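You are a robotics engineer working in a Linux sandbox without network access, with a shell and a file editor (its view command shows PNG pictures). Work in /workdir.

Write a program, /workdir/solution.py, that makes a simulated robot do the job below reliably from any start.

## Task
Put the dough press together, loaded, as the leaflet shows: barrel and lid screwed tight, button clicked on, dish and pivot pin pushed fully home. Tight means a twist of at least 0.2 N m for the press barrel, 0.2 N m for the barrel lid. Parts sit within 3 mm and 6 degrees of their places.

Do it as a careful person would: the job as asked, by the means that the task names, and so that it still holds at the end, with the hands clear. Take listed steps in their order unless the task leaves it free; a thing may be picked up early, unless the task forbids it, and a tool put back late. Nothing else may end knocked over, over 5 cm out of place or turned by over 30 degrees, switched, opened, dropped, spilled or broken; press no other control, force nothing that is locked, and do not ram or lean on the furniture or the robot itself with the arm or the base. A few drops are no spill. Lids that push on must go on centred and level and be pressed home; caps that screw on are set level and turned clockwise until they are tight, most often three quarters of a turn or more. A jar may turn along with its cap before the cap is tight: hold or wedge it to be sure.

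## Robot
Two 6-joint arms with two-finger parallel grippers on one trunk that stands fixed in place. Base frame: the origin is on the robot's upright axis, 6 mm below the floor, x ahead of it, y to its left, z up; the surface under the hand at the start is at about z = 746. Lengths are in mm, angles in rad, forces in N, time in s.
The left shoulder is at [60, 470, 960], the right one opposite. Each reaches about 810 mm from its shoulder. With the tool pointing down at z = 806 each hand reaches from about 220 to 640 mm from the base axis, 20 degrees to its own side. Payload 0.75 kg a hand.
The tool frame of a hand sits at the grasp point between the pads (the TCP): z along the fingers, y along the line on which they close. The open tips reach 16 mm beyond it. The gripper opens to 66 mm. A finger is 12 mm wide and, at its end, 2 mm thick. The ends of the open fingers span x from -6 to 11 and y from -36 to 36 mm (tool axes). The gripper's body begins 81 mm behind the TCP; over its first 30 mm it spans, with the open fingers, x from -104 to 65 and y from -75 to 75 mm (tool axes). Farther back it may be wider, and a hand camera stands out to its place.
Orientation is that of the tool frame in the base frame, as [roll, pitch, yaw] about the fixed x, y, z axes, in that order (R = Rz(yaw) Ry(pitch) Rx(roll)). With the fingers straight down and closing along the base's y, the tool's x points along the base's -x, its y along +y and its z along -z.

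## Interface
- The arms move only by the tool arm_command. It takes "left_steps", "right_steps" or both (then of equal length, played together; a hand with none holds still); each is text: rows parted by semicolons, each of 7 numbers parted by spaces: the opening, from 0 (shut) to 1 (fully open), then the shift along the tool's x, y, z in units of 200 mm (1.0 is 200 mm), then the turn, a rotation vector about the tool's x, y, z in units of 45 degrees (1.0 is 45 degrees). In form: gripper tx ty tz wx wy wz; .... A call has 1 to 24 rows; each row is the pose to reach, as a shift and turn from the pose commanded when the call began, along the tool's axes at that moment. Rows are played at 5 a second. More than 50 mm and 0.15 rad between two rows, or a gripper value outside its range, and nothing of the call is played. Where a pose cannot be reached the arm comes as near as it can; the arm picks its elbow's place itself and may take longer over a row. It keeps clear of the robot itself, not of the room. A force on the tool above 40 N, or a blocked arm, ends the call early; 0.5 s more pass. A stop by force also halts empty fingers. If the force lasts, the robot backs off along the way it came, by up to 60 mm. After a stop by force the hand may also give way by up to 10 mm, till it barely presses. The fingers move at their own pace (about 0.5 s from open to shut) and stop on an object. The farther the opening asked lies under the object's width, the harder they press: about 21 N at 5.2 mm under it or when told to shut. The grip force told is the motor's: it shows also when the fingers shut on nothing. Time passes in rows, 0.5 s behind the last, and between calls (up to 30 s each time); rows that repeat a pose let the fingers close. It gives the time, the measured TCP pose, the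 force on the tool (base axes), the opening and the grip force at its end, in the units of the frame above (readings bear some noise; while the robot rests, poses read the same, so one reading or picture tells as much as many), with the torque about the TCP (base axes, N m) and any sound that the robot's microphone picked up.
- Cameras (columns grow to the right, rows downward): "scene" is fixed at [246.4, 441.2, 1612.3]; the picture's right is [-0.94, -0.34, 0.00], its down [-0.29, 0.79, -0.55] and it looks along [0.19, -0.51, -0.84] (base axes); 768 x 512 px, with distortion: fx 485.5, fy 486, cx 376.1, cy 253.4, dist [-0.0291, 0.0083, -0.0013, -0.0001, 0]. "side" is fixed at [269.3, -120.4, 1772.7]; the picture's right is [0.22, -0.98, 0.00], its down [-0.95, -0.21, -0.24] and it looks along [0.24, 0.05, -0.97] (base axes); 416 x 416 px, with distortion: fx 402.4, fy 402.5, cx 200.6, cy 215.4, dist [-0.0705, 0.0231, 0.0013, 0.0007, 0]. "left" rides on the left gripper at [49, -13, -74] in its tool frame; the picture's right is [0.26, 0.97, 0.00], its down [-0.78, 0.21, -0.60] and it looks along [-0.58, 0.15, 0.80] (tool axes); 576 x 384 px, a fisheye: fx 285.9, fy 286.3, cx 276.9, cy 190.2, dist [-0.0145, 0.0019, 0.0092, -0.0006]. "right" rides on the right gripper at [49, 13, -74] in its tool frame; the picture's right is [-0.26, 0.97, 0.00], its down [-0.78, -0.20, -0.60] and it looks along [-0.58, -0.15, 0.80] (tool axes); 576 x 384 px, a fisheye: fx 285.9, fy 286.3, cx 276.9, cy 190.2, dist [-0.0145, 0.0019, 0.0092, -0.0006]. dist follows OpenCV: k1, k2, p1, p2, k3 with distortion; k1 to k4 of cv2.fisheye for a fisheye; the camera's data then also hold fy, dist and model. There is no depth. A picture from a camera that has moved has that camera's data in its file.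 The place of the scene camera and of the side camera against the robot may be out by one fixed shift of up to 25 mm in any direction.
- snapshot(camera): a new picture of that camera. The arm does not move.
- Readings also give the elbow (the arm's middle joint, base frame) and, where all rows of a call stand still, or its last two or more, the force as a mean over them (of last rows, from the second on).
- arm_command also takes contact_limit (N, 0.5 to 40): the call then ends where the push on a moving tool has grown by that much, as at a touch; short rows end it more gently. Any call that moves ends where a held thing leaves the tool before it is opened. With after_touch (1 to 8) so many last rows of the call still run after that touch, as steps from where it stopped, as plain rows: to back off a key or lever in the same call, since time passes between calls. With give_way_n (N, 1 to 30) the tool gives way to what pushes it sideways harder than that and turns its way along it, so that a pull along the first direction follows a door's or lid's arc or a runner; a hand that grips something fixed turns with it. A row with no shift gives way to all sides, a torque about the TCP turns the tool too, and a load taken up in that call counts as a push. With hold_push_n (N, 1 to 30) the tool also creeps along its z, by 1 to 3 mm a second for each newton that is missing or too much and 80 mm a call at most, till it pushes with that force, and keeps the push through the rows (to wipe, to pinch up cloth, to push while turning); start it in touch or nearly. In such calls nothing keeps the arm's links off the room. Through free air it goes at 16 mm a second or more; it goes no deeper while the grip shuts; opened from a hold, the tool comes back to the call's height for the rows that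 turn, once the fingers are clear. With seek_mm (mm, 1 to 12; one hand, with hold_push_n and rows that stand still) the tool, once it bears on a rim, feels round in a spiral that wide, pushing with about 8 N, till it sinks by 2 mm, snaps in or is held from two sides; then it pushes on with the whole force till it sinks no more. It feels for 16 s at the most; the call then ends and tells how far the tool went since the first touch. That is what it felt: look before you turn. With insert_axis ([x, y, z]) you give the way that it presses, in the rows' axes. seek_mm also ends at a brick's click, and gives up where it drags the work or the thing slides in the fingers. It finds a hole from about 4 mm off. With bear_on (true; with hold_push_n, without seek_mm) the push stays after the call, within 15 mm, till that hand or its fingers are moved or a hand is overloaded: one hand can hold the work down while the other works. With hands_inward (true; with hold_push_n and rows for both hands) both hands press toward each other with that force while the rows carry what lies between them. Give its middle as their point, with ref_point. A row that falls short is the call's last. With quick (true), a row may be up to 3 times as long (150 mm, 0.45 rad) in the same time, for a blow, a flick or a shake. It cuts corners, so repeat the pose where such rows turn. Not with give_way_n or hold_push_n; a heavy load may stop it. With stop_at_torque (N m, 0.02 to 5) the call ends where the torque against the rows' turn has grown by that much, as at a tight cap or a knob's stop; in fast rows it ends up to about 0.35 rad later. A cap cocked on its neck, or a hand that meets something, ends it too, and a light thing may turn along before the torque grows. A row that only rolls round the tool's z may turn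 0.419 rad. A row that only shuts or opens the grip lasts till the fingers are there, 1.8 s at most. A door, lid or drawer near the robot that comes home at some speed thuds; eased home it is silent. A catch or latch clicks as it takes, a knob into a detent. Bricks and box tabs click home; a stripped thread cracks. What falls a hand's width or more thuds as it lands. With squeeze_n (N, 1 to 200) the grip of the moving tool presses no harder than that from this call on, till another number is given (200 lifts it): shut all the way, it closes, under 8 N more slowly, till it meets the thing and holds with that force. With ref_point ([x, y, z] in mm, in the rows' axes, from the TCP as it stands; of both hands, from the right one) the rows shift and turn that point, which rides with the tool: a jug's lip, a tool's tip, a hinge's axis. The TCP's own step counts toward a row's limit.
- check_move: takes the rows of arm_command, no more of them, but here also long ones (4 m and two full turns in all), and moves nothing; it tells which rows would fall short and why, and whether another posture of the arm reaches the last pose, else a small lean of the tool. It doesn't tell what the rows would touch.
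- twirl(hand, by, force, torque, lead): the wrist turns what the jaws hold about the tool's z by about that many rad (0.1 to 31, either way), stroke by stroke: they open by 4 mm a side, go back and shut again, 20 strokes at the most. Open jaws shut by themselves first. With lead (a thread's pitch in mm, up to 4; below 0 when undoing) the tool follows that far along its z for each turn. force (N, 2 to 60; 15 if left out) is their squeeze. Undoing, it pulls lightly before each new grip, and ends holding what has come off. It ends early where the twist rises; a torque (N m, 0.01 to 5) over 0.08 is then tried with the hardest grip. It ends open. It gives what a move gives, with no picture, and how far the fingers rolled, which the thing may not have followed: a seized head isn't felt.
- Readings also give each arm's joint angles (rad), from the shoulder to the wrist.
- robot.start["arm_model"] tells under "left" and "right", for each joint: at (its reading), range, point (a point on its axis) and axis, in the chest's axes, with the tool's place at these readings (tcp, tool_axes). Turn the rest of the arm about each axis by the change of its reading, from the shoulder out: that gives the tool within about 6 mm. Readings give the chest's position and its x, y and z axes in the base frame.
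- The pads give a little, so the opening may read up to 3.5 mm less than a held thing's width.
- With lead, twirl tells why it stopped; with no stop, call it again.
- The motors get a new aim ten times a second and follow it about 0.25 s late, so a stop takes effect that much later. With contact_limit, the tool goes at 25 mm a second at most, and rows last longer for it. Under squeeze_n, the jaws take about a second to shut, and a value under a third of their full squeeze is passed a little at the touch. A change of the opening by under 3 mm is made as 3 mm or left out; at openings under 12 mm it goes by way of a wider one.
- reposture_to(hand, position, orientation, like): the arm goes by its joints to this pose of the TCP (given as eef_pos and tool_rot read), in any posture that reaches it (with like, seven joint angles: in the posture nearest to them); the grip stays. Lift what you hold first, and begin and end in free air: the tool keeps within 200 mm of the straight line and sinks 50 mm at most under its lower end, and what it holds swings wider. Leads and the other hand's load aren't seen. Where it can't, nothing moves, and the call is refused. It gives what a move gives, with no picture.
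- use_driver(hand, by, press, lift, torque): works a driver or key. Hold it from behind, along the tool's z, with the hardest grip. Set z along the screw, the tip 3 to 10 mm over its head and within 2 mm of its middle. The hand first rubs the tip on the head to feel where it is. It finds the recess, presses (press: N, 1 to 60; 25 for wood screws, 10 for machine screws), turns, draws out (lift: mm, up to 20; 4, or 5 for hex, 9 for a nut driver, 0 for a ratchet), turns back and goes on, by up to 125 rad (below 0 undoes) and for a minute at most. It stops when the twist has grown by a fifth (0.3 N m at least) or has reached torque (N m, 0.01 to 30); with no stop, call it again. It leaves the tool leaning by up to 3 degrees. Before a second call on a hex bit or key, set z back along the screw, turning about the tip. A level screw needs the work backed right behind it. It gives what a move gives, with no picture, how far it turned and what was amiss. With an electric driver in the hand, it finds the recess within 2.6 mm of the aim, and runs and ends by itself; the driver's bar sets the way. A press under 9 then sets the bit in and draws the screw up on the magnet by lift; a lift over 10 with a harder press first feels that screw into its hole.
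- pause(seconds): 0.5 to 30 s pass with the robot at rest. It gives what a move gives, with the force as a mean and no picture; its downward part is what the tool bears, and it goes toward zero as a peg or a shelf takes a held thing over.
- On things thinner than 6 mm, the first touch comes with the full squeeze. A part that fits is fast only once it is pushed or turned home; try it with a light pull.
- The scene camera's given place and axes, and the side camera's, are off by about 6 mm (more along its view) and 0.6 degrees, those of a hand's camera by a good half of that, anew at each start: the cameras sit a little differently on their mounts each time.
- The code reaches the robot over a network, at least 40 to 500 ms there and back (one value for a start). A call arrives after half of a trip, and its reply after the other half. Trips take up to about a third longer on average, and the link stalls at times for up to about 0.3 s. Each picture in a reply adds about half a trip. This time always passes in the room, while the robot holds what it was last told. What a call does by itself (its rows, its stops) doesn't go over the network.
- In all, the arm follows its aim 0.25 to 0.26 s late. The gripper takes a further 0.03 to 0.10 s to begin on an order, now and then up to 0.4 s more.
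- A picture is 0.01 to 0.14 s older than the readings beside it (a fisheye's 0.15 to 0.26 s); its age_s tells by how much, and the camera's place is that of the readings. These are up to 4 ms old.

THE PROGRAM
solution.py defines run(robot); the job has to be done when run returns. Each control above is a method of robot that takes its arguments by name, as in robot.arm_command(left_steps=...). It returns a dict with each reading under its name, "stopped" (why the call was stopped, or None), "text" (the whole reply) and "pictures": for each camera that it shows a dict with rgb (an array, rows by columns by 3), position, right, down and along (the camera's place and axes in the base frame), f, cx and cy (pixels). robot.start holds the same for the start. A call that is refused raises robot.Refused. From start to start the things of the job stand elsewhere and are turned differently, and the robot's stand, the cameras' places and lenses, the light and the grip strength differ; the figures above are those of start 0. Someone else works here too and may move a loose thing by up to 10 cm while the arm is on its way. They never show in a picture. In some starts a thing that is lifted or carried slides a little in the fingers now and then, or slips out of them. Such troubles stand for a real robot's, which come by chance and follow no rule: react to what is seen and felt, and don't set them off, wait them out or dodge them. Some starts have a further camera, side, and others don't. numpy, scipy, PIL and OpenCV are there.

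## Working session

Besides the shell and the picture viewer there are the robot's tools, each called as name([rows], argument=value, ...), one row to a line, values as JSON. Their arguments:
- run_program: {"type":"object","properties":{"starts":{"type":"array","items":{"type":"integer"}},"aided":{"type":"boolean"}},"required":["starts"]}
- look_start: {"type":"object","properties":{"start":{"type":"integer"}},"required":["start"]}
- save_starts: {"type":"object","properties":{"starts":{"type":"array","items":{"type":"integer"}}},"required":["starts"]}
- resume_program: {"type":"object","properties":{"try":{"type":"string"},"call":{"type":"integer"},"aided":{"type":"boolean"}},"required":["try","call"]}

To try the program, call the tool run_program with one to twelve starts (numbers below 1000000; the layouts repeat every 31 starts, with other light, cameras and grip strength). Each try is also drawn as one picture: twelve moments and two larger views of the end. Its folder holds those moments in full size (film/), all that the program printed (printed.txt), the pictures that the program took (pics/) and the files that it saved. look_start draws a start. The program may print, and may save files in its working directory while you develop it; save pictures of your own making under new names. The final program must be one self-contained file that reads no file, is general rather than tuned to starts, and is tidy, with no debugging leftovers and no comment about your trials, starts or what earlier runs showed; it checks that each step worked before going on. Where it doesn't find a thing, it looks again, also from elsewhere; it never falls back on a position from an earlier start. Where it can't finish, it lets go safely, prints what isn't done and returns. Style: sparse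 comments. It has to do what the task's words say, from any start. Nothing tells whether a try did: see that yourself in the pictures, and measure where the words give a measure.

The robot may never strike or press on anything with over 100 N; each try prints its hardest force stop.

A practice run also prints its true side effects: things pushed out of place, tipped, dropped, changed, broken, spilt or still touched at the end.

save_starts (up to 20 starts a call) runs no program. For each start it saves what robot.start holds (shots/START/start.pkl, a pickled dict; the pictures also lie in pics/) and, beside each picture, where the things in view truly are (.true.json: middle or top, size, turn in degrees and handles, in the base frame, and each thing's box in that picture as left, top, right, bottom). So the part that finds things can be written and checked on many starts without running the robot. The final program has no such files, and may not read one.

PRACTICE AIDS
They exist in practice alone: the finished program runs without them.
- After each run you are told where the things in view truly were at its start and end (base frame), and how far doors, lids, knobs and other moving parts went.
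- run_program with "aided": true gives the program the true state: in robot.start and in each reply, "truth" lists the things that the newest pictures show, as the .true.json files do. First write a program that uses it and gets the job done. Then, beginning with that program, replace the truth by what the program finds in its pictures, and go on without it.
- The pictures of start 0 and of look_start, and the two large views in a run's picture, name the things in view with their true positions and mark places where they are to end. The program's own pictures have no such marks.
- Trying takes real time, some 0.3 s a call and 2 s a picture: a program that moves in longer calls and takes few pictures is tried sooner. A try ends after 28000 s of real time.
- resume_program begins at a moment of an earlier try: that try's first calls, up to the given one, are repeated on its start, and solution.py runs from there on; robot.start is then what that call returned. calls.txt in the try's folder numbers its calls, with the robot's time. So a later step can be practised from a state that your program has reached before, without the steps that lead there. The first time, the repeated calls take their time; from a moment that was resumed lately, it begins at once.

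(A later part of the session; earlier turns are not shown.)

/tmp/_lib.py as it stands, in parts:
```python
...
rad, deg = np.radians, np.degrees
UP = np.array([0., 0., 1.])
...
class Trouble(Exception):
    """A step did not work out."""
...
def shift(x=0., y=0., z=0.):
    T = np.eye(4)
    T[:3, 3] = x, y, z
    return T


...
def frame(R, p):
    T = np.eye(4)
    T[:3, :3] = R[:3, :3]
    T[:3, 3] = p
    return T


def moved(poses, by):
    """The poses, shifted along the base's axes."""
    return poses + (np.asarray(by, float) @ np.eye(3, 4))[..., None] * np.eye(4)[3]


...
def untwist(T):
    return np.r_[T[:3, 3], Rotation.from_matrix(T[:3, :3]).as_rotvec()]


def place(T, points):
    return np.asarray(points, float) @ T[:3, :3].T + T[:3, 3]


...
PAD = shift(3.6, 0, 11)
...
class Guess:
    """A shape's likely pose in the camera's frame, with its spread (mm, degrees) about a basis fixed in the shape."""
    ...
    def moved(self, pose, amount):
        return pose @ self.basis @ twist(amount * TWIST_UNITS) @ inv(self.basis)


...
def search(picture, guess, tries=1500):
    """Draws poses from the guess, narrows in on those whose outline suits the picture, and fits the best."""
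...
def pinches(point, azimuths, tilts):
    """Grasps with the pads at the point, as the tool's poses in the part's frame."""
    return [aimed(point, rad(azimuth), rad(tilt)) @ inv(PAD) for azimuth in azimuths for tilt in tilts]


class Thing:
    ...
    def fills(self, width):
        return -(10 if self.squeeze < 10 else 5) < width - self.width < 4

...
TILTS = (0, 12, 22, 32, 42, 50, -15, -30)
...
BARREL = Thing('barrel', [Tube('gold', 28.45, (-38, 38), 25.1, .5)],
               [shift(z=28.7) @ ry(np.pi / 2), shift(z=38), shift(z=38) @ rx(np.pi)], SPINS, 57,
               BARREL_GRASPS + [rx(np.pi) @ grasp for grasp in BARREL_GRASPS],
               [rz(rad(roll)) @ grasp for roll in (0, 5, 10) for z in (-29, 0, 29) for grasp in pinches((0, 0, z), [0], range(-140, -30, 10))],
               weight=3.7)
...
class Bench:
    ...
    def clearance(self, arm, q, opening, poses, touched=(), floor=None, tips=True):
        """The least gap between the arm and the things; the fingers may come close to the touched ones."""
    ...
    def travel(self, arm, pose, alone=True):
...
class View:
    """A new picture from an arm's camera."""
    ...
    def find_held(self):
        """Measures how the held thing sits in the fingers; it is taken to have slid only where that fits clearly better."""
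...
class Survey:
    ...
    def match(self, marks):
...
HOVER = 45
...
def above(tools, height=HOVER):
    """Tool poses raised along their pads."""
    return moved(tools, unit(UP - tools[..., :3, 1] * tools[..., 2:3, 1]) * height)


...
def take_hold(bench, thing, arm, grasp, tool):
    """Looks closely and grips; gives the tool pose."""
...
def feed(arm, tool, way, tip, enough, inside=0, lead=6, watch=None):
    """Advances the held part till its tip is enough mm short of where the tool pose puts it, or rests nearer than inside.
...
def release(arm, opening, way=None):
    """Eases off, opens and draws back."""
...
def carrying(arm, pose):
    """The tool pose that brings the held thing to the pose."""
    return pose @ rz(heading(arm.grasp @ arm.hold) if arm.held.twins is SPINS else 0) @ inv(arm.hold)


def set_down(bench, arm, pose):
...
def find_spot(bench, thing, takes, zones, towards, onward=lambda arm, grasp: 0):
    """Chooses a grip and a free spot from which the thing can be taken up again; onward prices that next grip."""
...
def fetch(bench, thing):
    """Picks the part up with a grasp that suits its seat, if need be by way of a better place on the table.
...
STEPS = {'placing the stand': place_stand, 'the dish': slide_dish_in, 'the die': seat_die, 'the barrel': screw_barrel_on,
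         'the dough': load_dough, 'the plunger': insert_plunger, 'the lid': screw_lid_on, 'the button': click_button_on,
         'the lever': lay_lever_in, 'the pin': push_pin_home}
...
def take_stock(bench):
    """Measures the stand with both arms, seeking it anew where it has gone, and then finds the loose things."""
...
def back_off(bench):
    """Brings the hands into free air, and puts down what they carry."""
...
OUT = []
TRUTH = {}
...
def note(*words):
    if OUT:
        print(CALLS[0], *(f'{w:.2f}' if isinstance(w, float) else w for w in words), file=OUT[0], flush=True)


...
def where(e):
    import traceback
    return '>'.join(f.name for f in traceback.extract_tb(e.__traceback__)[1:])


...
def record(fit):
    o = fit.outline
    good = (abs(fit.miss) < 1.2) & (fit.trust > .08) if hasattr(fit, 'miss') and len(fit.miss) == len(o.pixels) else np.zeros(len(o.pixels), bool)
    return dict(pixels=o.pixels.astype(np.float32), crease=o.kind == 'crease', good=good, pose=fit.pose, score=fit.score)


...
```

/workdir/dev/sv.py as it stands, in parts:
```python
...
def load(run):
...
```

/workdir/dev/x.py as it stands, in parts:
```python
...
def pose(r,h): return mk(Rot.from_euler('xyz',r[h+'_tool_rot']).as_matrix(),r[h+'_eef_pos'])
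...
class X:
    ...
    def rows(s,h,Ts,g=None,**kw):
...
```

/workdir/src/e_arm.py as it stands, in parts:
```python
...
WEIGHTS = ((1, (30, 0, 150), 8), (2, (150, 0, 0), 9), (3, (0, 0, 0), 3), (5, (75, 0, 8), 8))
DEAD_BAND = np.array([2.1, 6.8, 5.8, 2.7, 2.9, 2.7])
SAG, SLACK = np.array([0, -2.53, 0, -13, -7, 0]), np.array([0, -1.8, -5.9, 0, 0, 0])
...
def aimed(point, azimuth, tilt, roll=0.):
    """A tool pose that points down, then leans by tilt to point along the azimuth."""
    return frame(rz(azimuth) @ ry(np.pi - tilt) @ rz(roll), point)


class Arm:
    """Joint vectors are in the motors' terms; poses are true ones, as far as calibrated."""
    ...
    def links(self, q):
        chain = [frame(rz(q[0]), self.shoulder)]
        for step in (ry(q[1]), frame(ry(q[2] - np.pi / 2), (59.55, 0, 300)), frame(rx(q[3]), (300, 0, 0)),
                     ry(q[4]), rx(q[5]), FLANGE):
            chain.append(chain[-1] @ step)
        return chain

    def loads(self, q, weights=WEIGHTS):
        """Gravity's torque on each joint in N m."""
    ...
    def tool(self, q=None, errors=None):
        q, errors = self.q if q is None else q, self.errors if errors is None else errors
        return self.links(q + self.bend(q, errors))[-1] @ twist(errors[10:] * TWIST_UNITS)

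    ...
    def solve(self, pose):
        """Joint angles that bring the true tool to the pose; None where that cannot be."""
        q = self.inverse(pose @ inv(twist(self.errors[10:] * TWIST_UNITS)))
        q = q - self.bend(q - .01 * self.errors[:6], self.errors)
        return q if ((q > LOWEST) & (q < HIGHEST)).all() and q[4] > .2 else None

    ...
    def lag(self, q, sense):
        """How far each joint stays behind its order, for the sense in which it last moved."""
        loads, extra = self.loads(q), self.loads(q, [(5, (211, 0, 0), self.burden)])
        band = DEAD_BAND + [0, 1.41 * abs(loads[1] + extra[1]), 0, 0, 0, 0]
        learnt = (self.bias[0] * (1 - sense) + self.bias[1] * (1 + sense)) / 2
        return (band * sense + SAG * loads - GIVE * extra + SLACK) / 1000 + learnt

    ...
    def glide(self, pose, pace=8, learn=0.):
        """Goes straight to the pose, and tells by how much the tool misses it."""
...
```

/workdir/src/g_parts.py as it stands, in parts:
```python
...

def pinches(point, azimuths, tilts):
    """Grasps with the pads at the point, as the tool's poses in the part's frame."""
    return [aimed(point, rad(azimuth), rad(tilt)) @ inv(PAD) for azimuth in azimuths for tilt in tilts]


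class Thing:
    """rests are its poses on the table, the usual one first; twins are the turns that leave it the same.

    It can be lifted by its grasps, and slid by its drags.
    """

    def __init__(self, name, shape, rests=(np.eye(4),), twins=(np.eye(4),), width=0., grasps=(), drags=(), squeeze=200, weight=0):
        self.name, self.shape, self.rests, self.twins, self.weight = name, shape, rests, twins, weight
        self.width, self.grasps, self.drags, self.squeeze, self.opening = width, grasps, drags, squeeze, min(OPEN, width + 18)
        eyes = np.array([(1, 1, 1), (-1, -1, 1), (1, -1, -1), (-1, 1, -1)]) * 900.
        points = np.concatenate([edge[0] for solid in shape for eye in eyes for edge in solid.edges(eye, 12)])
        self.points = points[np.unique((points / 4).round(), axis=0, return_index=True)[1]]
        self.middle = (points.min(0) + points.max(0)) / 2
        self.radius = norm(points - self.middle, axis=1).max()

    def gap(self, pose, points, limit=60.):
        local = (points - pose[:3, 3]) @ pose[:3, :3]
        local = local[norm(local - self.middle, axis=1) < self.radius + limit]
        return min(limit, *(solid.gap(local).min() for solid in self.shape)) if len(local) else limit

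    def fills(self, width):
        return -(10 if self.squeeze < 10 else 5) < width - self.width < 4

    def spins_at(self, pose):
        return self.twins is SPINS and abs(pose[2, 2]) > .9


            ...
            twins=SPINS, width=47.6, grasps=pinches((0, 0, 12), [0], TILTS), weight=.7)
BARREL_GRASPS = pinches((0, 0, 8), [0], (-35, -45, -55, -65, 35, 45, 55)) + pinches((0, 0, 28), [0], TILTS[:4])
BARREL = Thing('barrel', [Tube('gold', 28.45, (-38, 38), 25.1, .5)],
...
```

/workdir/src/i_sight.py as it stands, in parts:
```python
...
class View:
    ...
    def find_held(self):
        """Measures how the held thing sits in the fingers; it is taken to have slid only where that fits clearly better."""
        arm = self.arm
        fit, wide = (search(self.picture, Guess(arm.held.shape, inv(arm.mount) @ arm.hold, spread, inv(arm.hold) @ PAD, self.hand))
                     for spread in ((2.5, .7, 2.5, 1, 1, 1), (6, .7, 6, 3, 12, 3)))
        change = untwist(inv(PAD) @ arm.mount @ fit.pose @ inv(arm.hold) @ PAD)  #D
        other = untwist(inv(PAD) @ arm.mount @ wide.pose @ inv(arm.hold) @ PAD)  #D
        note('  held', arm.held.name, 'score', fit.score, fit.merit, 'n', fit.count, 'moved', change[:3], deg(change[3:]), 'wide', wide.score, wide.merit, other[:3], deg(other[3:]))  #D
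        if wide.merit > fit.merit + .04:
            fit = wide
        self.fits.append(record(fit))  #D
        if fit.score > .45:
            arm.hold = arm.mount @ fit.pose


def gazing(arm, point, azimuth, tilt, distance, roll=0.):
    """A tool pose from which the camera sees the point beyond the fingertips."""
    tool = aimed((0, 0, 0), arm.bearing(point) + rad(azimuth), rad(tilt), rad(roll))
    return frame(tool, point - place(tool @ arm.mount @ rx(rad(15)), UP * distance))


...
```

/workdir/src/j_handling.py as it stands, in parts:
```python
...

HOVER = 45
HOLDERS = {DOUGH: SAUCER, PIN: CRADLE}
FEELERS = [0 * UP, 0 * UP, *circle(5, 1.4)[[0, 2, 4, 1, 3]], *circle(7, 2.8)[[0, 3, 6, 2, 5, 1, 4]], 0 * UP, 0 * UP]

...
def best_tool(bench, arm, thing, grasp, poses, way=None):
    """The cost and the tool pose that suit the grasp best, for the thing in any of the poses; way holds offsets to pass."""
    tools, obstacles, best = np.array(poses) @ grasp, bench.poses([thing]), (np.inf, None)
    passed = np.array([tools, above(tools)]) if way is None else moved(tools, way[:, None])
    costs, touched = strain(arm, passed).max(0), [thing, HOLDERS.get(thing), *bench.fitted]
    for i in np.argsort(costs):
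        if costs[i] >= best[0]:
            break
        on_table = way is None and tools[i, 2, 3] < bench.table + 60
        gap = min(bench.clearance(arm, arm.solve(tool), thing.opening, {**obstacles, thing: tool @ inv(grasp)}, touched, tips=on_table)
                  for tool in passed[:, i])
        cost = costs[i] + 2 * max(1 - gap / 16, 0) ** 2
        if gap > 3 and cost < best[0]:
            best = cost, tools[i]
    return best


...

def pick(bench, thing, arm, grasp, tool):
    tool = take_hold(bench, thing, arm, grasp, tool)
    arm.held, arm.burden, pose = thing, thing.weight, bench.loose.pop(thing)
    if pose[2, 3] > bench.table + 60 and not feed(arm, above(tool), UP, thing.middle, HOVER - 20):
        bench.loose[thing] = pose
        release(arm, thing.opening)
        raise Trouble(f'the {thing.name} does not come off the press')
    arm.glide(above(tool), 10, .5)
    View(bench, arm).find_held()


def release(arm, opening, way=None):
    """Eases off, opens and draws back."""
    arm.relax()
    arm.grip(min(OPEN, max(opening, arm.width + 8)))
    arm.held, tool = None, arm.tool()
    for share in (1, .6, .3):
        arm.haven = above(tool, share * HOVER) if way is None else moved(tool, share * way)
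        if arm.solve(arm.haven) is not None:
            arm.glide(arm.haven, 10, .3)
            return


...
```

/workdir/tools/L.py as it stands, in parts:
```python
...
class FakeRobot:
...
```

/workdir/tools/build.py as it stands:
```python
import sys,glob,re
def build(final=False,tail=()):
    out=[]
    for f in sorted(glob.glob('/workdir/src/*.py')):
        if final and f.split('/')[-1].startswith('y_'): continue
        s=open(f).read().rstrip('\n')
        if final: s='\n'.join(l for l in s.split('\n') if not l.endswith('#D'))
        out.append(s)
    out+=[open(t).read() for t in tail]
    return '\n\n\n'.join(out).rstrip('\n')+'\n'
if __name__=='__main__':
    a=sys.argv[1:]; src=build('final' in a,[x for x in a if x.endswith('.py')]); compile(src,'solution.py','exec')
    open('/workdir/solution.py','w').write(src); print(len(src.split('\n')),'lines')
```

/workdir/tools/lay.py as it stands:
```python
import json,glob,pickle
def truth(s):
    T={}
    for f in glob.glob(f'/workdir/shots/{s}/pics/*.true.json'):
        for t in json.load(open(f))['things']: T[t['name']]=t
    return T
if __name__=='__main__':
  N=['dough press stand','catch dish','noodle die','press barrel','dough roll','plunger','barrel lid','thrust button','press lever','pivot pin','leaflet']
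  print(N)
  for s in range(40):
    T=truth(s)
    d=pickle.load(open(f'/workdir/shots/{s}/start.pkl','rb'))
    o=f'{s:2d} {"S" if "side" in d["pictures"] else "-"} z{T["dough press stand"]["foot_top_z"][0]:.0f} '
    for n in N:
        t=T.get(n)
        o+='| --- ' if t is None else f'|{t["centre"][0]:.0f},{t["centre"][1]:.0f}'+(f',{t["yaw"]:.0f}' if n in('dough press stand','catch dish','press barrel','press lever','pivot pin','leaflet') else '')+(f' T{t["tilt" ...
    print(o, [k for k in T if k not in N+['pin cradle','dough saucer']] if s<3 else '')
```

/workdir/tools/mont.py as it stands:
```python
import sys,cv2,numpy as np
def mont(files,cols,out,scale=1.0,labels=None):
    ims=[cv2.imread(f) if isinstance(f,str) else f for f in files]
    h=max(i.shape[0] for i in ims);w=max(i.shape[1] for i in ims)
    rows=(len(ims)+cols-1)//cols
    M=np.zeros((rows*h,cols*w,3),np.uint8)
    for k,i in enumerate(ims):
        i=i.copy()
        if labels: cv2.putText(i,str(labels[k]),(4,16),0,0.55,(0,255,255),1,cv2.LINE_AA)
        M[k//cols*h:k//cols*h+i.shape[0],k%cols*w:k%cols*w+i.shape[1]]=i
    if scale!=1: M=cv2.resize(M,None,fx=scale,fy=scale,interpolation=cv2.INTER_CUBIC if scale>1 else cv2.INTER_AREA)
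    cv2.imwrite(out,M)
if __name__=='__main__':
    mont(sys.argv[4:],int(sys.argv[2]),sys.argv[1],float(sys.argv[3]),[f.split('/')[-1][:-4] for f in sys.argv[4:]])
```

```bash
cd /workdir && cat > dev/lifts.py <<'E'
import sys,re; sys.path.insert(0,'/workdir/tools')
from L import *
arms={s:Arm(FakeRobot(0),s) for s in ('left','right')}; rows=[]
for d in sorted(glob.glob('runs/'+sys.argv[1])):
    if not os.path.exists(d+'/out.txt'): continue
    T=open(d+'/out.txt').read().split('\n'); q=None
    for i,l in enumerate(T):
        m=re.match(r'\d+ travel (\w+) .* q \[(.*?)\]',l)
        if m: q=np.array(m[2].split(),float)
        m=re.search(r"fit \['(\w+)",l)
        if m: name=m[1]
        m=re.match(r'\d+ grip (\w+) 0 (\S+)',l)
        if m and name in ('barrel','lever','lid') and ('STOP' in T[i+1] and 'left the tool' not in T[i+1] and 'twist' not in T[i+1] and 'torque' not in T[i+1] or 'held' in T[i+2]):
            a=arms[m[1]]; k=re.search(r'miss \[(.*?)\]',T[i+1]); w=dict(barrel=3.7,lever=2.3,lid=2)[name]
            g,e=a.loads(q)[1],a.loads(q,[(5,(211,0,0),1)])[1]
            rows.append((g+w*e,f'{d[5:8]}_{d[14:]}{m[1][0]} {name[:3]} r{e*1000:.0f} T{g+w*e:.1f} '+(f'{float(k[1].split()[2]):.0f}' if k else 'STOP')))
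print(' | '.join(r[1] for r in sorted(rows) if r[0]>float(sys.argv[2])))
E
python3 dev/lifts.py '0[1-3]*' 11.5
```

```text
036_8r lev r526 T11.5 0 | 036_0l bar r562 T11.6 STOP | 027_6r lid r452 T11.6 -1 | 027_10l bar r395 T11.7 -3 | 036_8r bar r416 T11.8 1 | 027_1r lev r531 T11.9 -3 | 027_2r bar r452 T11.9 -5 | 036_8r lev r550 T12.0 -2 | 020_9r lev r629 T12.0 -14 | 022_9r lev r629 T12.0 -14 | 023_9r lev r629 T12.0 -3 | 036_0r bar r539 T12.1 1 | 036_4l bar r428 T12.1 STOP | 027_10l bar r505 T12.2 -8 | 027_5l lev r579 T12.3 -5 | 036_4l bar r435 T12.3 2 | 027_1r lev r563 T12.3 -4 | 025_1r lev r566 T12.3 -3 | 027_3l bar r501 T12.4 -5 | 025_4r lid r566 T12.4 -2 | 036_4r lid r566 T12.4 -1 | 036_12l lid r611 T12.4 -1 | 011_6l bar r458 T12.6 -6 | 025_6l bar r458 T12.6 -4 | 027_6l bar r457 T12.6 -5 | 027_1l lev r594 T12.6 -5 | 027_10r lev r569 T12.6 -4 | 027_5r lev r575 T12.7 -6 | 027_2r lev r635 T12.7 -3 | 025_4l bar r523 T12.7 STOP | 027_5l bar r616 T12.8 -10 | 027_2l bar r527 T12.8 -5 | 027_3l lev r629 T12.9 -6 | 036_11l bar r629 T12.9 5 | 027_1l lid r650 T13.0 -3 | 027_5l lid r673 T13.0 -8 | 027_5l bar r587 T13.1 -6 | 019_9l lid r707 T13.1 -8 | 027_2l bar r588 T13.4 -9 | 027_5r bar r656 T13.5 -11 | 025_4l bar r642 T13.5 -9 | 036_4l bar r646 T13.6 2 | 027_3r bar r624 T14.1 -31 | 012_9l bar r693 T14.1 -9 | 036_0l bar r700 T14.3 STOP | 036_9l bar r701 T14.3 STOP
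```

```bash
cd /workdir && cat > dev/fric.py <<'E'
import sys,re; sys.path.insert(0,'/workdir/tools')
from L import *
arms={s:Arm(FakeRobot(0),s) for s in ('left','right')}
for d in sorted(glob.glob('runs/027_*')+glob.glob('runs/036_*')):
    log=[l for l in pickle.load(open(d+'/log.pkl','rb')) if l[0]=='move']; out=[]
    for s,a in arms.items():
        X=[]
        for l in log:
            if l[1]!=s or len(l[3])<4 or l[5][s+'_gripper_width']<62: continue
            q=l[4]; ch=a.links(q); r=l[5]
            tau=ch[1][:3,1]@(np.cross(ch[-1][:3,3]-ch[1][:3,3],r[s+'_contact_force'])/1000+r[s+'_moment'])
            X.append((a.loads(q)[1],l[3][-1][1]-l[3][-4][1],(l[3][-1]-q)[1]*1000,tau))
        X=np.array(X); hi=X[:,0]>9; up=X[hi&(X[:,1]<-.012)]; dn=X[hi&(X[:,1]>.012)]
        out.append('%s up %.0f dn %.0f tau %.1f %.1f k %.2f'%(s[0],*(np.median(v[:,2]*10.5/v[:,0]) for v in (up,dn)),np.median(up[:,3]),np.median(dn[:,3]),np.polyfit(X[hi,2],X[hi,3],1)[0]))
    print(d[5:],' | '.join(out))
E
python3 dev/fric.py 2>/dev/null
```

```text
027_start1 l up -48 dn -8 tau 2.1 0.9 k -0.01 | r up nan dn -9 tau nan 0.8 k -0.03
027_start10 l up -49 dn -5 tau 2.0 0.3 k -0.04 | r up -46 dn -7 tau 2.0 0.2 k -0.05
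027_start2 l up -49 dn -5 tau 2.0 0.3 k -0.01 | r up -55 dn -4 tau 1.4 -0.0 k -0.04
027_start3 l up -53 dn -7 tau 1.8 0.8 k -0.01 | r up -51 dn -6 tau 3.1 0.8 k -0.05
027_start5 l up -47 dn -8 tau 1.4 0.4 k -0.03 | r up -51 dn -7 tau 0.1 1.3 k 0.02
027_start6 l up -53 dn -6 tau 2.1 0.3 k -0.02 | r up -53 dn -7 tau 1.1 0.2 k -0.02
036_start0 l up -48 dn -7 tau 2.3 0.2 k -0.05 | r up -52 dn -8 tau 2.6 0.4 k -0.06
036_start11 l up -51 dn -8 tau 2.1 0.3 k -0.04 | r up -52 dn -6 tau 1.9 -0.5 k -0.03
036_start12 l up -54 dn -5 tau 2.0 -0.0 k -0.04 | r up nan dn -5 tau nan 0.7 k -0.03
036_start4 l up -51 dn -5 tau 2.2 0.6 k -0.03 | r up -47 dn -8 tau 3.1 0.6 k -0.04
036_start8 l up -46 dn -5 tau 2.1 1.5 k 0.01 | r up -48 dn -5 tau 2.3 -0.1 k -0.05
```

```bash
cd /workdir && cat > tools/slips.py <<'E'
import sys,re,glob
for d in sorted(glob.glob('/workdir/runs/'+sys.argv[1])):
    try: T=open(d+'/out.txt').read().split('\n')
    except OSError: continue
    out=[]; name='?'; how=''
    for i,l in enumerate(T):
        m=re.search(r"(FETCH|ASIDE) (\w+) (\w)\w+ (?:tilt (\S+))?",l)
        if m: name=m[2][:3]+'.'+m[3]+(f'{float(m[4]):.0f}' if m[4] else '~'); out.append(name)
        m=re.match(r"(\d+) +held \w+ score (\S+) .*?moved \[(.*?)\] \[(.*?)\] wide (\S+) \S+ \[(.*?)\] \[(.*?)\]",l)
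        if m:
            v=[float(x) for x in (m[6]+' '+m[7] if float(m[5])>float(m[2])+.04 else m[3]+' '+m[4]).split()]
            if max(map(abs,v))>4.5 or max(float(m[2]),float(m[5]))<.45: out.append(f'[{m[1]} slid {[round(x) for x in v]} {m[2]}/{m[5]}]')
        m=re.match(r"(\d+) TROUBLE.*row (\d+).*left the tool.*>(\w+)>follow",l)
        if m: out.append(f'[{m[1]} OUT {m[3]} row {m[2]}]')
    if any('[' in o for o in out): print(d[14:],*out)
E
python3 tools/slips.py '0[1-3]*'
```

```text
025_start10 dis.l~ [60 slid [0, 0, 1, 0, 0, 1] 0.41/0.41] dis.l-0 dis.r-0 [171 slid [0, 0, 2, -1, 17, 0] 0.26/0.39] dis.r~ dis.r-0 dis.r-0 [295 slid [-1, 0, 2, -1, 13, 0] 0.27/0.42] dis.r-0 [362 slid [-1, 0, 2, -1, 10, 0] 0.27/0.40] dis.r~
025_start3 plu.l~ but.r~ [73 slid [-1, 0, -2, 1, -7, 0] 0.73/0.79] dis.l-0 dis.l-0 [177 slid [0, 0, 2, 1, 17, 0] 0.28/0.40] dis.l-0 [241 slid [1, 0, 10, 0, 2, 0] 0.30/0.33] die.l15 die.l15 die.l15 die.l15 die.l15 die.l15
025_start4 lid.r~ but.r~ dis.l-0 dis.l-0 [186 slid [1, 0, 1, 1, 20, 0] 0.31/0.40] die.l15 die.l15 die.l15 bar.l45 bar.l~ [439 OUT glide row 6]
025_start5 but.r~ but.r~ bar.l~ plu.l~ dis.l-0 dis.r-12 [269 slid [1, 0, 2, -3, 17, -1] 0.24/0.41] dis.r~ dis.r~ dis.r~ dis.r~
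025_start6 bar.l~ die.l~ plu.r~ dis.l-0 dis.r-0 [200 slid [-2, 0, 2, -1, 19, 0] 0.27/0.41] dis.r~ dis.r~ dis.r~ dis.r~
027_start1 lev.r~ die.l~ dis.l-0 die.l15 die.l15 bar.l125 dou.l-0 [323 slid [-2, 0, 5, -1, 0, 0] 0.55/0.60] plu.l-12 [352 slid [4, -1, 0, -1, -8, 0] 0.80/0.87] lid.l-22 but.r-32 lev.r~ lev.l-12 pin.r-22
027_start2 die.r~ plu.r~ dis.l-0 die.l-22 die.l~ die.l-22 bar.l55 bar.l~ bar.r45 dou.l-12 [456 slid [-4, 1, 6, -1, -4, 0] 0.38/0.55] plu.r-32 lid.r30 but.l-12 lev.r~ lev.l-12 pin.r-22
027_start3 plu.l~ but.r~ dis.l-0 die.l15 bar.l-145 bar.r~ bar.r~ bar.r~ bar.l55 dou.l-0 [385 slid [-1, 0, -1, 0, 5, 0] 0.50/0.55] plu.l-0 lid.r~ lid.l-12 but.l-22 lev.l-42 lev.l30 lev.l-12 [701 slid [2, 0, -6, 6, 3, -2] 0.60/0.66] [704 slid [1, -2, -7, -1, 0, 0] 0.53/0.46] lev.l~ lev.l-12 [787 slid [0, -1, -10, 2, -1, 0] 0.56/0.57] [790 slid [2, -2, -6, -1, 0, 0] 0.55/0.57] lev.l~ lev.l-12 lev.l-12 [919 slid [2, -1, -10, 1, 0, 0] 0.54/0.58] [924 slid [1, 0, 1, 0, 2, 1] 0.38/0.41]
027_start5 but.r~ bar.l~ plu.l~ dis.l-12 die.l15 bar.l-0 bar.r~ bar.l45 bar.l~ bar.l-12 dou.l-0 [536 slid [-2, 1, 5, -1, 2, 0] 0.47/0.60] [539 slid [-2, 0, -1, -2, 7, 0] 0.48/0.58] [541 slid [-2, 1, 0, -1, 6, 0] 0.49/0.54] plu.l-0 lid.l-32 [596 slid [-5, 1, 0, 0, -1, 0] 0.51/0.62] but.l-0 lev.r~ lev.l-12 pin.r-32
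027_start6 bar.l~ [59 OUT travel row 11] die.l~ plu.r~ dis.l-12 [163 OUT glide row 5] dis.l-12 die.l15 bar.l35 [273 OUT glide row 6] bar.l45 dou.l-12 plu.l-12 lid.r30 but.l-22 lev.r~ lev.l-12 pin.r-22
036_start0 bar.l~ [57 OUT glide row 6] bar.r~ lid.r~ die.l~ dis.l-0 die.l15 bar.l45 bar.l~ bar.l~ bar.l~ bar.l~
036_start12 bar.l~ lid.l~ die.l~ dis.l15 die.l15 bar.l-135 bar.l~ bar.l45 [290 slid [-5, 0, 8, 0, 2, 0] 0.78/0.81] bar.l~ bar.l~ bar.l~ bar.l~ bar.l~
036_start4 lid.r~ but.r~ dis.l-0 die.l15 die.l15 bar.l45 bar.l~ bar.l45 [302 OUT glide row 5] bar.l45 [351 OUT travel row 9]
```

```bash
cd /workdir
cat > /tmp/e.py <<'E'
import sys; sys.path.insert(0,'/workdir/tools'); from ed import ed
ed('g_parts',("def pinches","class Thing"),'''def pinches(point, azimuths, tilts, depth=0):
    """Grasps with the pads at the point, or depth mm past it, as the tool's poses in the part's frame."""
    return [aimed(point, rad(azimuth), rad(tilt)) @ shift(z=depth) @ inv(PAD) for azimuth in azimuths for tilt in tilts]


''',
"pinches((0, 0, 8), [0], (-35, -45, -55, -65, 35, 45, 55)) + pinches((0, 0, 28), [0], TILTS[:4])","pinches((0, 0, 9), [0], (-35, -45, -55, -65, 35, 45, 55, 22, 0), 12)")
ed('e_arm',"self.loads(q, [(5, (211, 0, 0), self.burden)])","self.burden * self.loads(q, AT_PADS)","DEAD_BAND =","AT_PADS = [(5, (211, 0, 0), 1)]\nDEAD_BAND =")
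ed('j_handling',("        on_table = way is None","        if gap > 3"),
'''        on_table, postures = way is None and tools[i, 2, 3] < bench.table + 60, [arm.solve(tool) for tool in passed[:, i]]
        gap = min(bench.clearance(arm, q, thing.opening, {**obstacles, thing: tool @ inv(grasp)}, touched, tips=on_table)
                  for q, tool in zip(postures, passed[:, i]))
        if gap > 3:
            load = max(arm.loads(q)[1] + weight * arm.loads(q, AT_PADS)[1] for q in postures) if weight > 1 else 0
            cost = costs[i] + 2 * max(1 - gap / 16, 0) ** 2 + 3 * max(load + .9 - MOST_LOAD, 0) ** 2
''',"        if gap > 3 and cost < best[0]:\n            best = cost, tools[i]","            if load < MOST_LOAD and cost < best[0]:\n                best = cost, tools[i]",
"    for i in np.argsort(costs):","    weight = thing.weight * any(grasp is lift for lift in thing.grasps)\n    for i in np.argsort(costs):",
"HOVER = 45\n","HOVER = 45\nMOST_LOAD = 13.5  # N m that a shoulder can still raise\n",
("def pick(","def release"),
'''def pick(bench, thing, arm, grasp, tool):
    tool = take_hold(bench, thing, arm, grasp, tool)
    arm.held, arm.burden, pose = thing, thing.weight, bench.loose.pop(thing)
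    if (thing.weight > 1 or pose[2, 3] > bench.table + 60) and not feed(arm, above(tool), UP, thing.middle, HOVER - 16, lead=8):
        bench.loose[thing], thing.weight = pose, thing.weight + .6
        arm.glide(tool)
        release(arm, thing.opening)
        raise Trouble(f'the {thing.name} cannot be lifted')
    arm.glide(above(tool), 10, .5)
    View(bench, arm).find_held()


''')
ed('i_sight',("        arm = self.arm\n        fit, wide","def gazing"),
'''        arm, fit = self.arm, None
        tries = [(0, (2.5, .7, 2.5, 1, 1, 1))] + [(sunk, (6, .7, 6, 3, 12, 3)) for sunk in ((0, 14, 28) if arm.held is BARREL else [0])]
        for sunk, spread in tries:
            hold = moved(arm.hold, -sunk * arm.tool()[2, :3])
            other = search(self.picture, Guess(arm.held.shape, inv(arm.mount) @ hold, spread, inv(hold) @ PAD, self.hand))
            if fit is None or other.merit > fit.merit + .04:
                fit = other
        change = untwist(inv(PAD) @ arm.mount @ fit.pose @ inv(arm.hold) @ PAD)  #D
        note('  held', arm.held.name, 'score', fit.score, fit.merit, 'n', fit.count, 'moved', change[:3], deg(change[3:]))  #D
        self.fits.append(record(fit))  #D
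        if fit.score > .45:
            arm.hold = arm.mount @ fit.pose


''')
ed('tools/slips.py',("        m=re.match(r\"(\\d+) +held","        m=re.match(r\"(\\d+) TROUBLE"),'''        m=re.match(r"(\\d+) +held \\w+ score (\\S+) .*?moved \\[(.*?)\\] \\[(.*?)\\]",l)
        if m:
            v=[float(x) for x in (m[3]+' '+m[4]).split()]
            if max(map(abs,v))>4.5+3*('dou' in name) or float(m[2])<.45: out.append(f'[{m[1]} slid {[round(x) for x in v]} {m[2]}]')
''')
E
python3 /tmp/e.py; ls runs/036_start4/cp*; cat > dev/e3.py <<'E'
def screw_barrel_on(bench):
    def rel(label):
        bench.robot.snapshot(camera='scene'); t = TRUTH['press barrel']
        note('REL', label, place(inv(arm.tool()), t['centre']).round(), 'tilt', t['tilt'], 'w', arm.width)
    for n in range(8):
        try:
            arm, seat = fetch(bench, BARREL)
            rel('lifted')
            rests, BARREL.rests = BARREL.rests, BARREL.rests[1:] if n % 2 == 0 else BARREL.rests[:1]
            try:
                spot = find_spot(bench, BARREL, [(0, arm, arm.grasp)], [], (420, 230))[1]
            finally:
                BARREL.rests = rests
            bench.travel(arm, shift(z=HOVER + 20) @ carrying(arm, spot))
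            View(bench, arm).find_held()
            rel('carried')
            set_down(bench, arm, spot)
        except Trouble as trouble:
            note('TROUBLE', repr(trouble), where(trouble))
            back_off(bench); take_stock(bench)
    raise KeyError


STEPS['the barrel'] = screw_barrel_on
E
python3 dev/plan_all.py 0 9 4 3 2>&1 | cut -c1-250; python3 tools/build.py dev/t_run.py dev/e3.py
```

```text
runs/036_start4/cp_109_place_stand.pkl
runs/036_start4/cp_143_slide_dish_in.pkl
runs/036_start4/cp_203_seat_die.pkl
9 ok 3+10s sim 768 [368 -24 -98] S S . dis(l-0 0.1) die(l15 0.2) <bar bar(l45 0.7) ~bar bar(l45 0.7) dou(l-12 0.1) plu(l-12 0.2) lid(r-12 0.2) but(l-22 0.1) lev(r-22 0.2) pin(r-12 0.3)
0 ok 11+9s sim 757 [410  45 -92] S ~die ~bar ~lid S T . dis(l-0 0.1) die(l15 0.2) ~bar bar(r-125 3.4) dou(l-12 0.1) plu(r30 0.5) ~lid lid(l-32 0.3) but(l-32 0.3) lev(r-32 0.5) pin(r-12 0.2)
4 ok 2+9s sim 682 [ 409   62 -101] S ~lid ~but . dis(l-0 0.0) die(l15 0.2) <bar bar(l-125 1.0) dou(l-0 0.1) plu(l-22 0.2) ~lid lid(l-12 0.1) but(r30 0.6) <lev lev(r-32 0.4) pin(r-12 0.3)
3 ok 2+11s sim 809 [390  75 -90] T ~plu ~but . dis(l-0 0.1) die(l15 0.2) bar(l-135 0.7) ~bar bar(l-55 1.0) dou(l-0 0.0) plu(l-0 0.0) ~lid lid(l-0 0.0) but(l-12 0.1) <lev lev(l-42 1.0) pin(r-22 0.3)
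2244 lines
```

```bash
cd /workdir && cat > /tmp/e.py <<'E'
import sys; sys.path.insert(0,'/workdir/tools'); from ed import ed
ed('j_handling',("def pick(","def release"),
'''def pick(bench, thing, arm, grasp, tool):
    """Lifts the thing; where it does not come up, it is put back and counts as heavier."""
    tool = take_hold(bench, thing, arm, grasp, tool)
    arm.held, arm.burden, pose = thing, thing.weight, bench.loose.pop(thing)
    try:
        free = pose[2, 3] < bench.table + 60 or feed(arm, above(tool), UP, thing.middle, HOVER - 20)
        if free and arm.glide(above(tool), 10, .5)[2] > -20:
            return View(bench, arm).find_held()
    except Stopped:
        if not thing.fills(arm.width):
            raise
    bench.loose[thing], thing.weight = pose, thing.weight + .6
    arm.glide(tool)
    release(arm, thing.opening)
    raise Trouble(f'the {thing.name} cannot be lifted')


''')
E
python3 /tmp/e.py; python3 dev/plan_all.py 9 2>&1 | cut -c1-50; python3 tools/build.py dev/t_run.py dev/e3.py
```

```text
9 ok 3+10s sim 756 [368 -24 -98] S S . dis(l-0 0.1
2249 lines
```

resume_program(try="036_start4", call=203, aided=true)

```text
start 4: the program ran to its end; ended at 1314 s after 549 calls; force stops 0; side effects: none; picture: runs/037_start4/film.png
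truly, at the start (base frame, mm): dough press stand middle [474.0, 119.0, 835.0], turned -156.0 degrees; catch dish middle [423.0, 331.0, 740.0], turned 158.0 degrees; noodle die middle [318.0, 210.0, 739.0], turned 140.0 degrees; dough roll middle [557.0, 281.0, 757.0], turned -96.0 degrees; plunger middle [332.0, -106.0, 760.0], turned 17.0 degrees; press lever middle [610.0, -126.0, 743.0], turned -89.0 degrees; pivot pin middle [327.0, -196.0, 746.0], turned -101.0 degrees; press barrel middle [648.0, 35.0, 761.0], turned -93.0 degrees; barrel lid middle [464.0, -76.0, 741.0], turned 65.0 degrees; thrust button middle [377.0, -46.0, 740.0], turned 82.0 degrees; pin cradle middle [324.0, -197.0, 740.0], turned -100.0 degrees; dough saucer middle [557.0, 281.0, 738.0], turned -96.0 degrees
truly, at the end (base frame, mm): dough press stand middle [392.0, 35.0, 835.0], turned -107.0 degrees; catch dish middle [382.0, 60.0, 755.0], turned 73.0 degrees; noodle die middle [402.0, 55.0, 804.0], turned -107.0 degrees; dough roll middle [557.0, 281.0, 757.0], turned -96.0 degrees; plunger middle [368.0, -98.0, 760.0], turned 43.0 degrees; press lever middle [610.0, -126.0, 743.0], turned -89.0 degrees; pivot pin middle [351.0, -226.0, 741.0], turned -91.0 degrees; press barrel middle [148.0, -101.0, 84.0], turned 17.0 degrees; barrel lid middle [460.0, -123.0, 741.0], turned 65.0 degrees; thrust button middle [409.0, -90.0, 740.0], turned 30.0 degrees; folded teal t-shirt middle [560.0, 522.0, 761.0]; folded grey t-shirt middle [554.0, 517.0, 741.0]; pink tray middle [339.0, -550.0, 747.0], turned -96.0 degrees; blue tiffin tin middle [547.0, -478.0, 753.0], turned -6.0 degrees; dough saucer middle [557.0, 281.0, 738.0], turned -96.0 degrees; pin cradle middle [375.0,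 -228.0, 740.0], turned -103.0 degrees
Gave up because the barrel is not to be seen. Not done: the barrel, the dough, the plunger, the lid, the button, the lever, the pin.
```

```bash
cd /workdir && grep -E "FETCH|DRAW|ASIDE|REL|held|STOP|grip \w+ 0|TROUBLE T" runs/037_start4/out.txt | sed -E 's/ +/ /g' | cut -c1-130 | head -30; grep -B7 -m1 STOP runs/037_start4/out.txt | sed -E 's/ +/ /g' | cut -c1-190
```

```text
203 DRAW barrel left [-95.26 55. 0. ] cost 7.34
210 grip left 0 57.00 23.20 
214 FETCH barrel left tilt 45.00 cost 3.33 seat 0.68 0.17
220 grip left 0 57.00 23.00 
222 held barrel score 0.87 0.63 n 287 moved [1.56 0.04 0.55] [0. 0.22 0.01]
223 REL lifted [-6. 2. 9.] tilt 90 w 57.00
223 ASIDE barrel left -> [415. 225. 769.54] cost 0.83 tried 0
226 held barrel score 0.93 0.63 n 303 moved [ 0.01 -0.01 -0.01] [0.02 0.03 0.05]
227 REL carried [-2. -3. 3.] tilt 179 w 57.00
233 FETCH barrel left tilt -22.00 cost 0.58 seat 0.17 0.17
239 grip left 0 56.20 22.70 
241 held barrel score 0.81 0.55 n 283 moved [0.17 0.16 1.1 ] [ 0.21 0.03 -0.06]
242 REL lifted [3. 2. 9.] tilt 180 w 56.20
244 ASIDE barrel left -> [280. -60. 769.54] cost 0.16 tried 0
285 FETCH barrel left tilt -22.00 cost 0.50 seat 0.17 0.17
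291 grip left 0 57.00 23.30 
293 held barrel score 0.80 0.52 n 290 moved [-2.14 0.06 -1.52] [ 0.05 -0.33 -0. ]
294 REL lifted [ 3. -1. 8.] tilt 180 w 57.00
294 ASIDE barrel left -> [415. 225. 769.51] cost 0.23 tried 0
296 held barrel score 0.84 0.56 n 300 moved [ 0.04 -0.03 -0.02] [-0. -0. -0.]
297 REL carried [0. 2. 6.] tilt 180 w 57.00
304 FETCH barrel left tilt -22.00 cost 0.58 seat 0.17 0.17
310 grip left 0 56.60 22.80 
312 held barrel score 0.79 0.55 n 280 moved [ 0.17 -0.08 0.37] [ 0.2 -0.44 -0.1 ]
313 REL lifted [3. 2. 8.] tilt 180 w 56.60
315 ASIDE barrel left -> [280. -60. 769.51] cost 0.16 tried 0
358 FETCH barrel left tilt -22.00 cost 0.50 seat 0.17 0.17
365 grip left 0 57.40 22.90 
367 held barrel score 0.79 0.53 n 287 moved [-0.11 0.1 -1.33] [-0.17 -0.13 0.09]
368 REL lifted [ 5. -1. 8.] tilt 180 w 57.40
432 glide left [284.1 -65.25 788.24] miss [-0.5 0.4 0.49] [ 0.06 -0.01 0.07] F [ 0.8 -2.8 2.6] [0.14 0.08 0.01] w 65.90 
433 glide left [284.1 -65.25 780.24] miss [-1.17 1.29 -2.3 ] [0.39 0.16 0.08] F [-0.8 2.6 2.8] [0.15 0.1 0.03] w 65.90 
434 grip left 0 57.00 23.10 
435 glide left [284.1 -65.25 825.24] miss [-0.36 0.19 -1.8 ] [0.08 0.2 0.01] F [ 0.4 -0.9 -7.6] [-0.07 -0.08 -0.03] w 57.00 
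436 held barrel score 0.78 0.53 n 281 moved [-2.28 0.11 -1.08] [ 0.14 -0.44 -0.03]
437 REL lifted [ 3. -1. 8.] tilt 180 w 57.00
437 ASIDE barrel left -> [415. 225. 769.37] cost 0.23 tried 0
438 STOP stopped in row 4 (left hand): the held thing left the tool; the commanded pose is now the measured one
```

```bash
cd /workdir && grep -E "TROUBLE" runs/037_start4/out.txt | sed -E "s/ +/ /g; s/\(the readings.*'\)//; s/; the commanded.*'\)//" | cut -c1-150 | head -5; grep -E "^(29[4-9]|30[0-3]|369|37[0-2]) " runs/037_start4/out.txt | grep -E "travel|REL" | sed -E 's/ +/ /g' | cut -c1-150; python3 - <<'E'
import pickle,numpy as np
np.set_printoptions(precision=2,suppress=True,linewidth=200)
log=pickle.load(open('/workdir/runs/037_start4/log.pkl','rb'))
last={}
for l in log:
    if l[0]=='snap':
        for n in ('pin cradle','plunger','press barrel','thrust button'):
            c=l[9].get(n,{}).get('centre')
            if c and n in last and np.abs(np.subtract(c,last[n])).max()>3 and (n!='press barrel' or l[2]>430): print(l[2],n,last[n],'->',c)
            if c: last[n]=c
    elif l[5]['stopped']: print(l[2]); print(l[3][:7]); print(l[4], l[5]['left_eef_pos'], l[5].get('heard'))
E
```

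```text
242 TROUBLE Blocked('no place to move the barrel to') find_spot
313 TROUBLE Blocked('no place to move the barrel to') find_spot
386 TROUBLE Blocked('no place to move the barrel to') find_spot
438 TROUBLE Stopped('the left arm stopped: stopped in row 4 (left hand): the held thing left the tool travel>follow>send
491 TROUBLE Trouble('the barrel is not to be seen') screw_barrel_on>take_stock>look_around>locate
294 REL lifted [ 3. -1. 8.] tilt 180 w 57.00
295 travel left [414.93 222.65 841.74] q [-0.44 0.36 1.89 -0.55 0.76 1.5 ] vias 1 miss [-1.05 -1.51 0.41] w 57.00 
297 REL carried [0. 2. 6.] tilt 180 w 57.00
298 travel left [414.96 222.61 821.73] q [-0.44 0.41 1.9 -0.58 0.71 1.54] vias 0 miss [-0.25 0.45 -0.09] w 57.00 
369 travel left [414.93 220.87 842.6 ] q [-0.45 0.37 1.89 -0.55 0.76 1.5 ] vias 2 miss [ 0.83 0.92 -0.29] w 57.40 
371 REL carried [2. 2. 6.] tilt 180 w 57.40
372 travel left [414.96 220.82 822.66] q [-0.45 0.41 1.9 -0.58 0.71 1.54] vias 0 miss [ 1.37 0.28 -0.29] w 57.40 
436 press barrel [283.0, -64.0, 770.0] -> [283.0, -66.0, 815.0]
[-1.18  0.7   1.35  0.02  0.69 -0.15]
[[-1.18  0.55  1.34  0.02  0.77 -0.15]
 [-1.18  0.47  1.34  0.02  0.86 -0.15]
 [-1.18  0.38  1.34  0.02  0.94 -0.15]
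 [-1.18  0.3   1.34  0.02  1.03 -0.15]
 [-1.18  0.3   1.34  0.02  1.03 -0.15]
 [-1.09  0.3   1.4  -0.05  1.    0.04]
 [-1.01  0.31  1.47 -0.12  0.97  0.24]]
[-1.18  0.39  1.34  0.01  1.   -0.15] [270.3, -32.8, 987.1] None
442 pin cradle [324.0, -197.0, 740.0] -> [375.0, -228.0, 740.0]
442 plunger [332.0, -106.0, 760.0] -> [368.0, -98.0, 760.0]
442 press barrel [283.0, -66.0, 815.0] -> [148.0, -101.0, 84.0]
442 thrust button [401.0, -92.0, 740.0] -> [409.0, -90.0, 740.0]
```

```bash
cd /workdir && cat > dev/e3.py <<'E'
def screw_barrel_on(bench):
    BARREL.rests = BARREL.rests[:1]
    for n in range(20):
        try:
            arm, seat = fetch(bench, BARREL)
            spot = find_spot(bench, BARREL, [(0, arm, arm.grasp)], [], [(430, 330), (400, 200)][n % 2])[1]
            bench.travel(arm, shift(z=HOVER) @ carrying(arm, spot))
            View(bench, arm).find_held()
            set_down(bench, arm, spot)
        except Trouble as trouble:
            note('TROUBLE', repr(trouble), where(trouble))
            back_off(bench); take_stock(bench)
    raise KeyError


STEPS['the barrel'] = screw_barrel_on
E
python3 tools/build.py dev/t_run.py dev/e3.py
```

```text
2241 lines
```

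resume_program(try="036_start4", call=203, aided=true)

```text
start 4: the program ran to its end; ended at 1089 s after 444 calls; force stops 0; side effects: none; picture: runs/038_start4/film.png
truly, at the start (base frame, mm): dough press stand middle [474.0, 119.0, 835.0], turned -156.0 degrees; catch dish middle [423.0, 331.0, 740.0], turned 158.0 degrees; noodle die middle [318.0, 210.0, 739.0], turned 140.0 degrees; dough roll middle [557.0, 281.0, 757.0], turned -96.0 degrees; plunger middle [332.0, -106.0, 760.0], turned 17.0 degrees; press lever middle [610.0, -126.0, 743.0], turned -89.0 degrees; pivot pin middle [327.0, -196.0, 746.0], turned -101.0 degrees; press barrel middle [648.0, 35.0, 761.0], turned -93.0 degrees; barrel lid middle [464.0, -76.0, 741.0], turned 65.0 degrees; thrust button middle [377.0, -46.0, 740.0], turned 82.0 degrees; pin cradle middle [324.0, -197.0, 740.0], turned -100.0 degrees; dough saucer middle [557.0, 281.0, 738.0], turned -96.0 degrees
truly, at the end (base frame, mm): dough press stand middle [392.0, 35.0, 835.0], turned -107.0 degrees; catch dish middle [382.0, 60.0, 755.0], turned 73.0 degrees; noodle die middle [402.0, 55.0, 804.0], turned -107.0 degrees; dough roll middle [557.0, 281.0, 757.0], turned -96.0 degrees; plunger middle [332.0, -106.0, 760.0], turned 17.0 degrees; press lever middle [610.0, -126.0, 743.0], turned -89.0 degrees; pivot pin middle [327.0, -196.0, 746.0], turned -101.0 degrees; press barrel middle [404.0, 191.0, 761.0], turned -90.0 degrees; barrel lid middle [460.0, -123.0, 741.0], turned 65.0 degrees; thrust button middle [401.0, -92.0, 740.0], turned 37.0 degrees; dough saucer middle [557.0, 281.0, 738.0], turned -96.0 degrees; pink tray middle [339.0, -550.0, 747.0], turned -96.0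 degrees; blue tiffin tin middle [547.0, -478.0, 753.0], turned -6.0 degrees; tiffin lid middle [529.0, -637.0, 746.0], turned -96.0 degrees; pin cradle middle [324.0, -197.0, 740.0], turned -100.0 degrees; folded grey t-shirt middle [554.0, 517.0, 741.0]
FAILED KeyError()
```

```bash
cd /workdir && grep -E "held" runs/038_start4/out.txt | sed -E 's/ +/ /g; s/held barrel score.*moved//; s/([0-9]\.[0-9])[0-9]/\1/g' | awk '{printf "%s | ", $0}' | tr -d '[]' | cut -c1-1800; echo; grep -c TROUBLE runs/038_start4/out.txt; grep "grip left 0" runs/038_start4/out.txt | awk '{printf "%s ",$5}'
```

```text
222   1.5 0.1 -0.0 0.1 0.0 0.0 | 224  0.0 0.0 0.0  0.0 0.0 -0.0 | 239  -0.3 0.3 1.0  0.4 -0.1 0.3 | 241  -0.0 -0.0 -0.0  0.0 -0.0 0.0 | 256  1.0 0.2 0.6  0.1 -0.3 0.0 | 258  -0.0 0.0 -0.0 -0.0 0.0 -0.0 | 273  -0.0 0.3 0.4  0.1 -0.3 0.0 | 275  -0.0 -0. -0.  -0. -0.0 0.  | 292  -0.9 -0.0 1.3  0.1 -0.4 0.1 | 294  0.0 0.0 0.0 -0.0 0.0 -0.0 | 309   0.1 -0.1 1.0  0.3 -0.3 0.3 | 311  3.9 0.1 3.8 -0.2 0.3 -0.2 | 326  -1.0 0.2 1.9  0.4 -0.6 0.3 | 328  0.0 0.0 0.0 -0.0 0.1 -0.0 | 343  -0.6 0.3 0.9  0.1 -0.1 -0.0 | 345   1.6 -0.2 1.6 -0.0 -0.1 0.0 | 358 STOP stopped in row 6 (left hand): the held thing left the tool; the commanded pose is now the measured one | 358 TROUBLE Stopped('the left arm stopped: stopped in row 6 (left hand): the held thing left the tool; the commanded pose is now the measured one') fetch>pick>glide>follow>send | 405 STOP stopped in row 6 (left hand): the held thing left the tool; the commanded pose is now the measured one | 405 TROUBLE Stopped('the left arm stopped: stopped in row 6 (left hand): the held thing left the tool; the commanded pose is now the measured one') fetch>pick>glide>follow>send | 453  0.0 0.2 0.9  0.0 -0.2 -0.0 | 455  -0.0 0.0 0.0  0. 0.0 -0.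  | 470  -0.0 0.3 0.9  0.1 -0.3 0.  | 472  -0.0 -0.0 -0.0  0.0 -0.0 0.0 | 488   0.2 -0.1 -0.1  0.0 -0.3 0.0 | 490  0.0 0.0 0.0 -0.0 0.0 -0.0 | 505  -0.1 0.3 0.9   0.2 -0.4 0.0 | 507   1.4 -0.2 1.5 -0.1 -0.5 -0.0 | 521  -0.1 -0.2 0.6  -0.0 -0.5 0.0 | 523  0.0 0.0 0.0 -0.0 0.0 -0.0 | 537 STOP stopped in row 6 (left hand): the held thing left the tool; the commanded pose is now the measured one | 537 TROUBLE Stopped('the left arm stopped: stopped in row 6 (left hand): the held thing left the tool; the commanded pose is now the measured one') fetch>pick>glide>follow>send | 584  -0.4 -0.0 2.4  0.2 -0.8 0

3
57.00 57.00 56.20 56.60 56.20 56.20 56.20 56.20 56.20 56.20 56.20 56.20 56.20 56.20 56.20 56.20 56.20 56.20 56.20 56.20 56.20 
```

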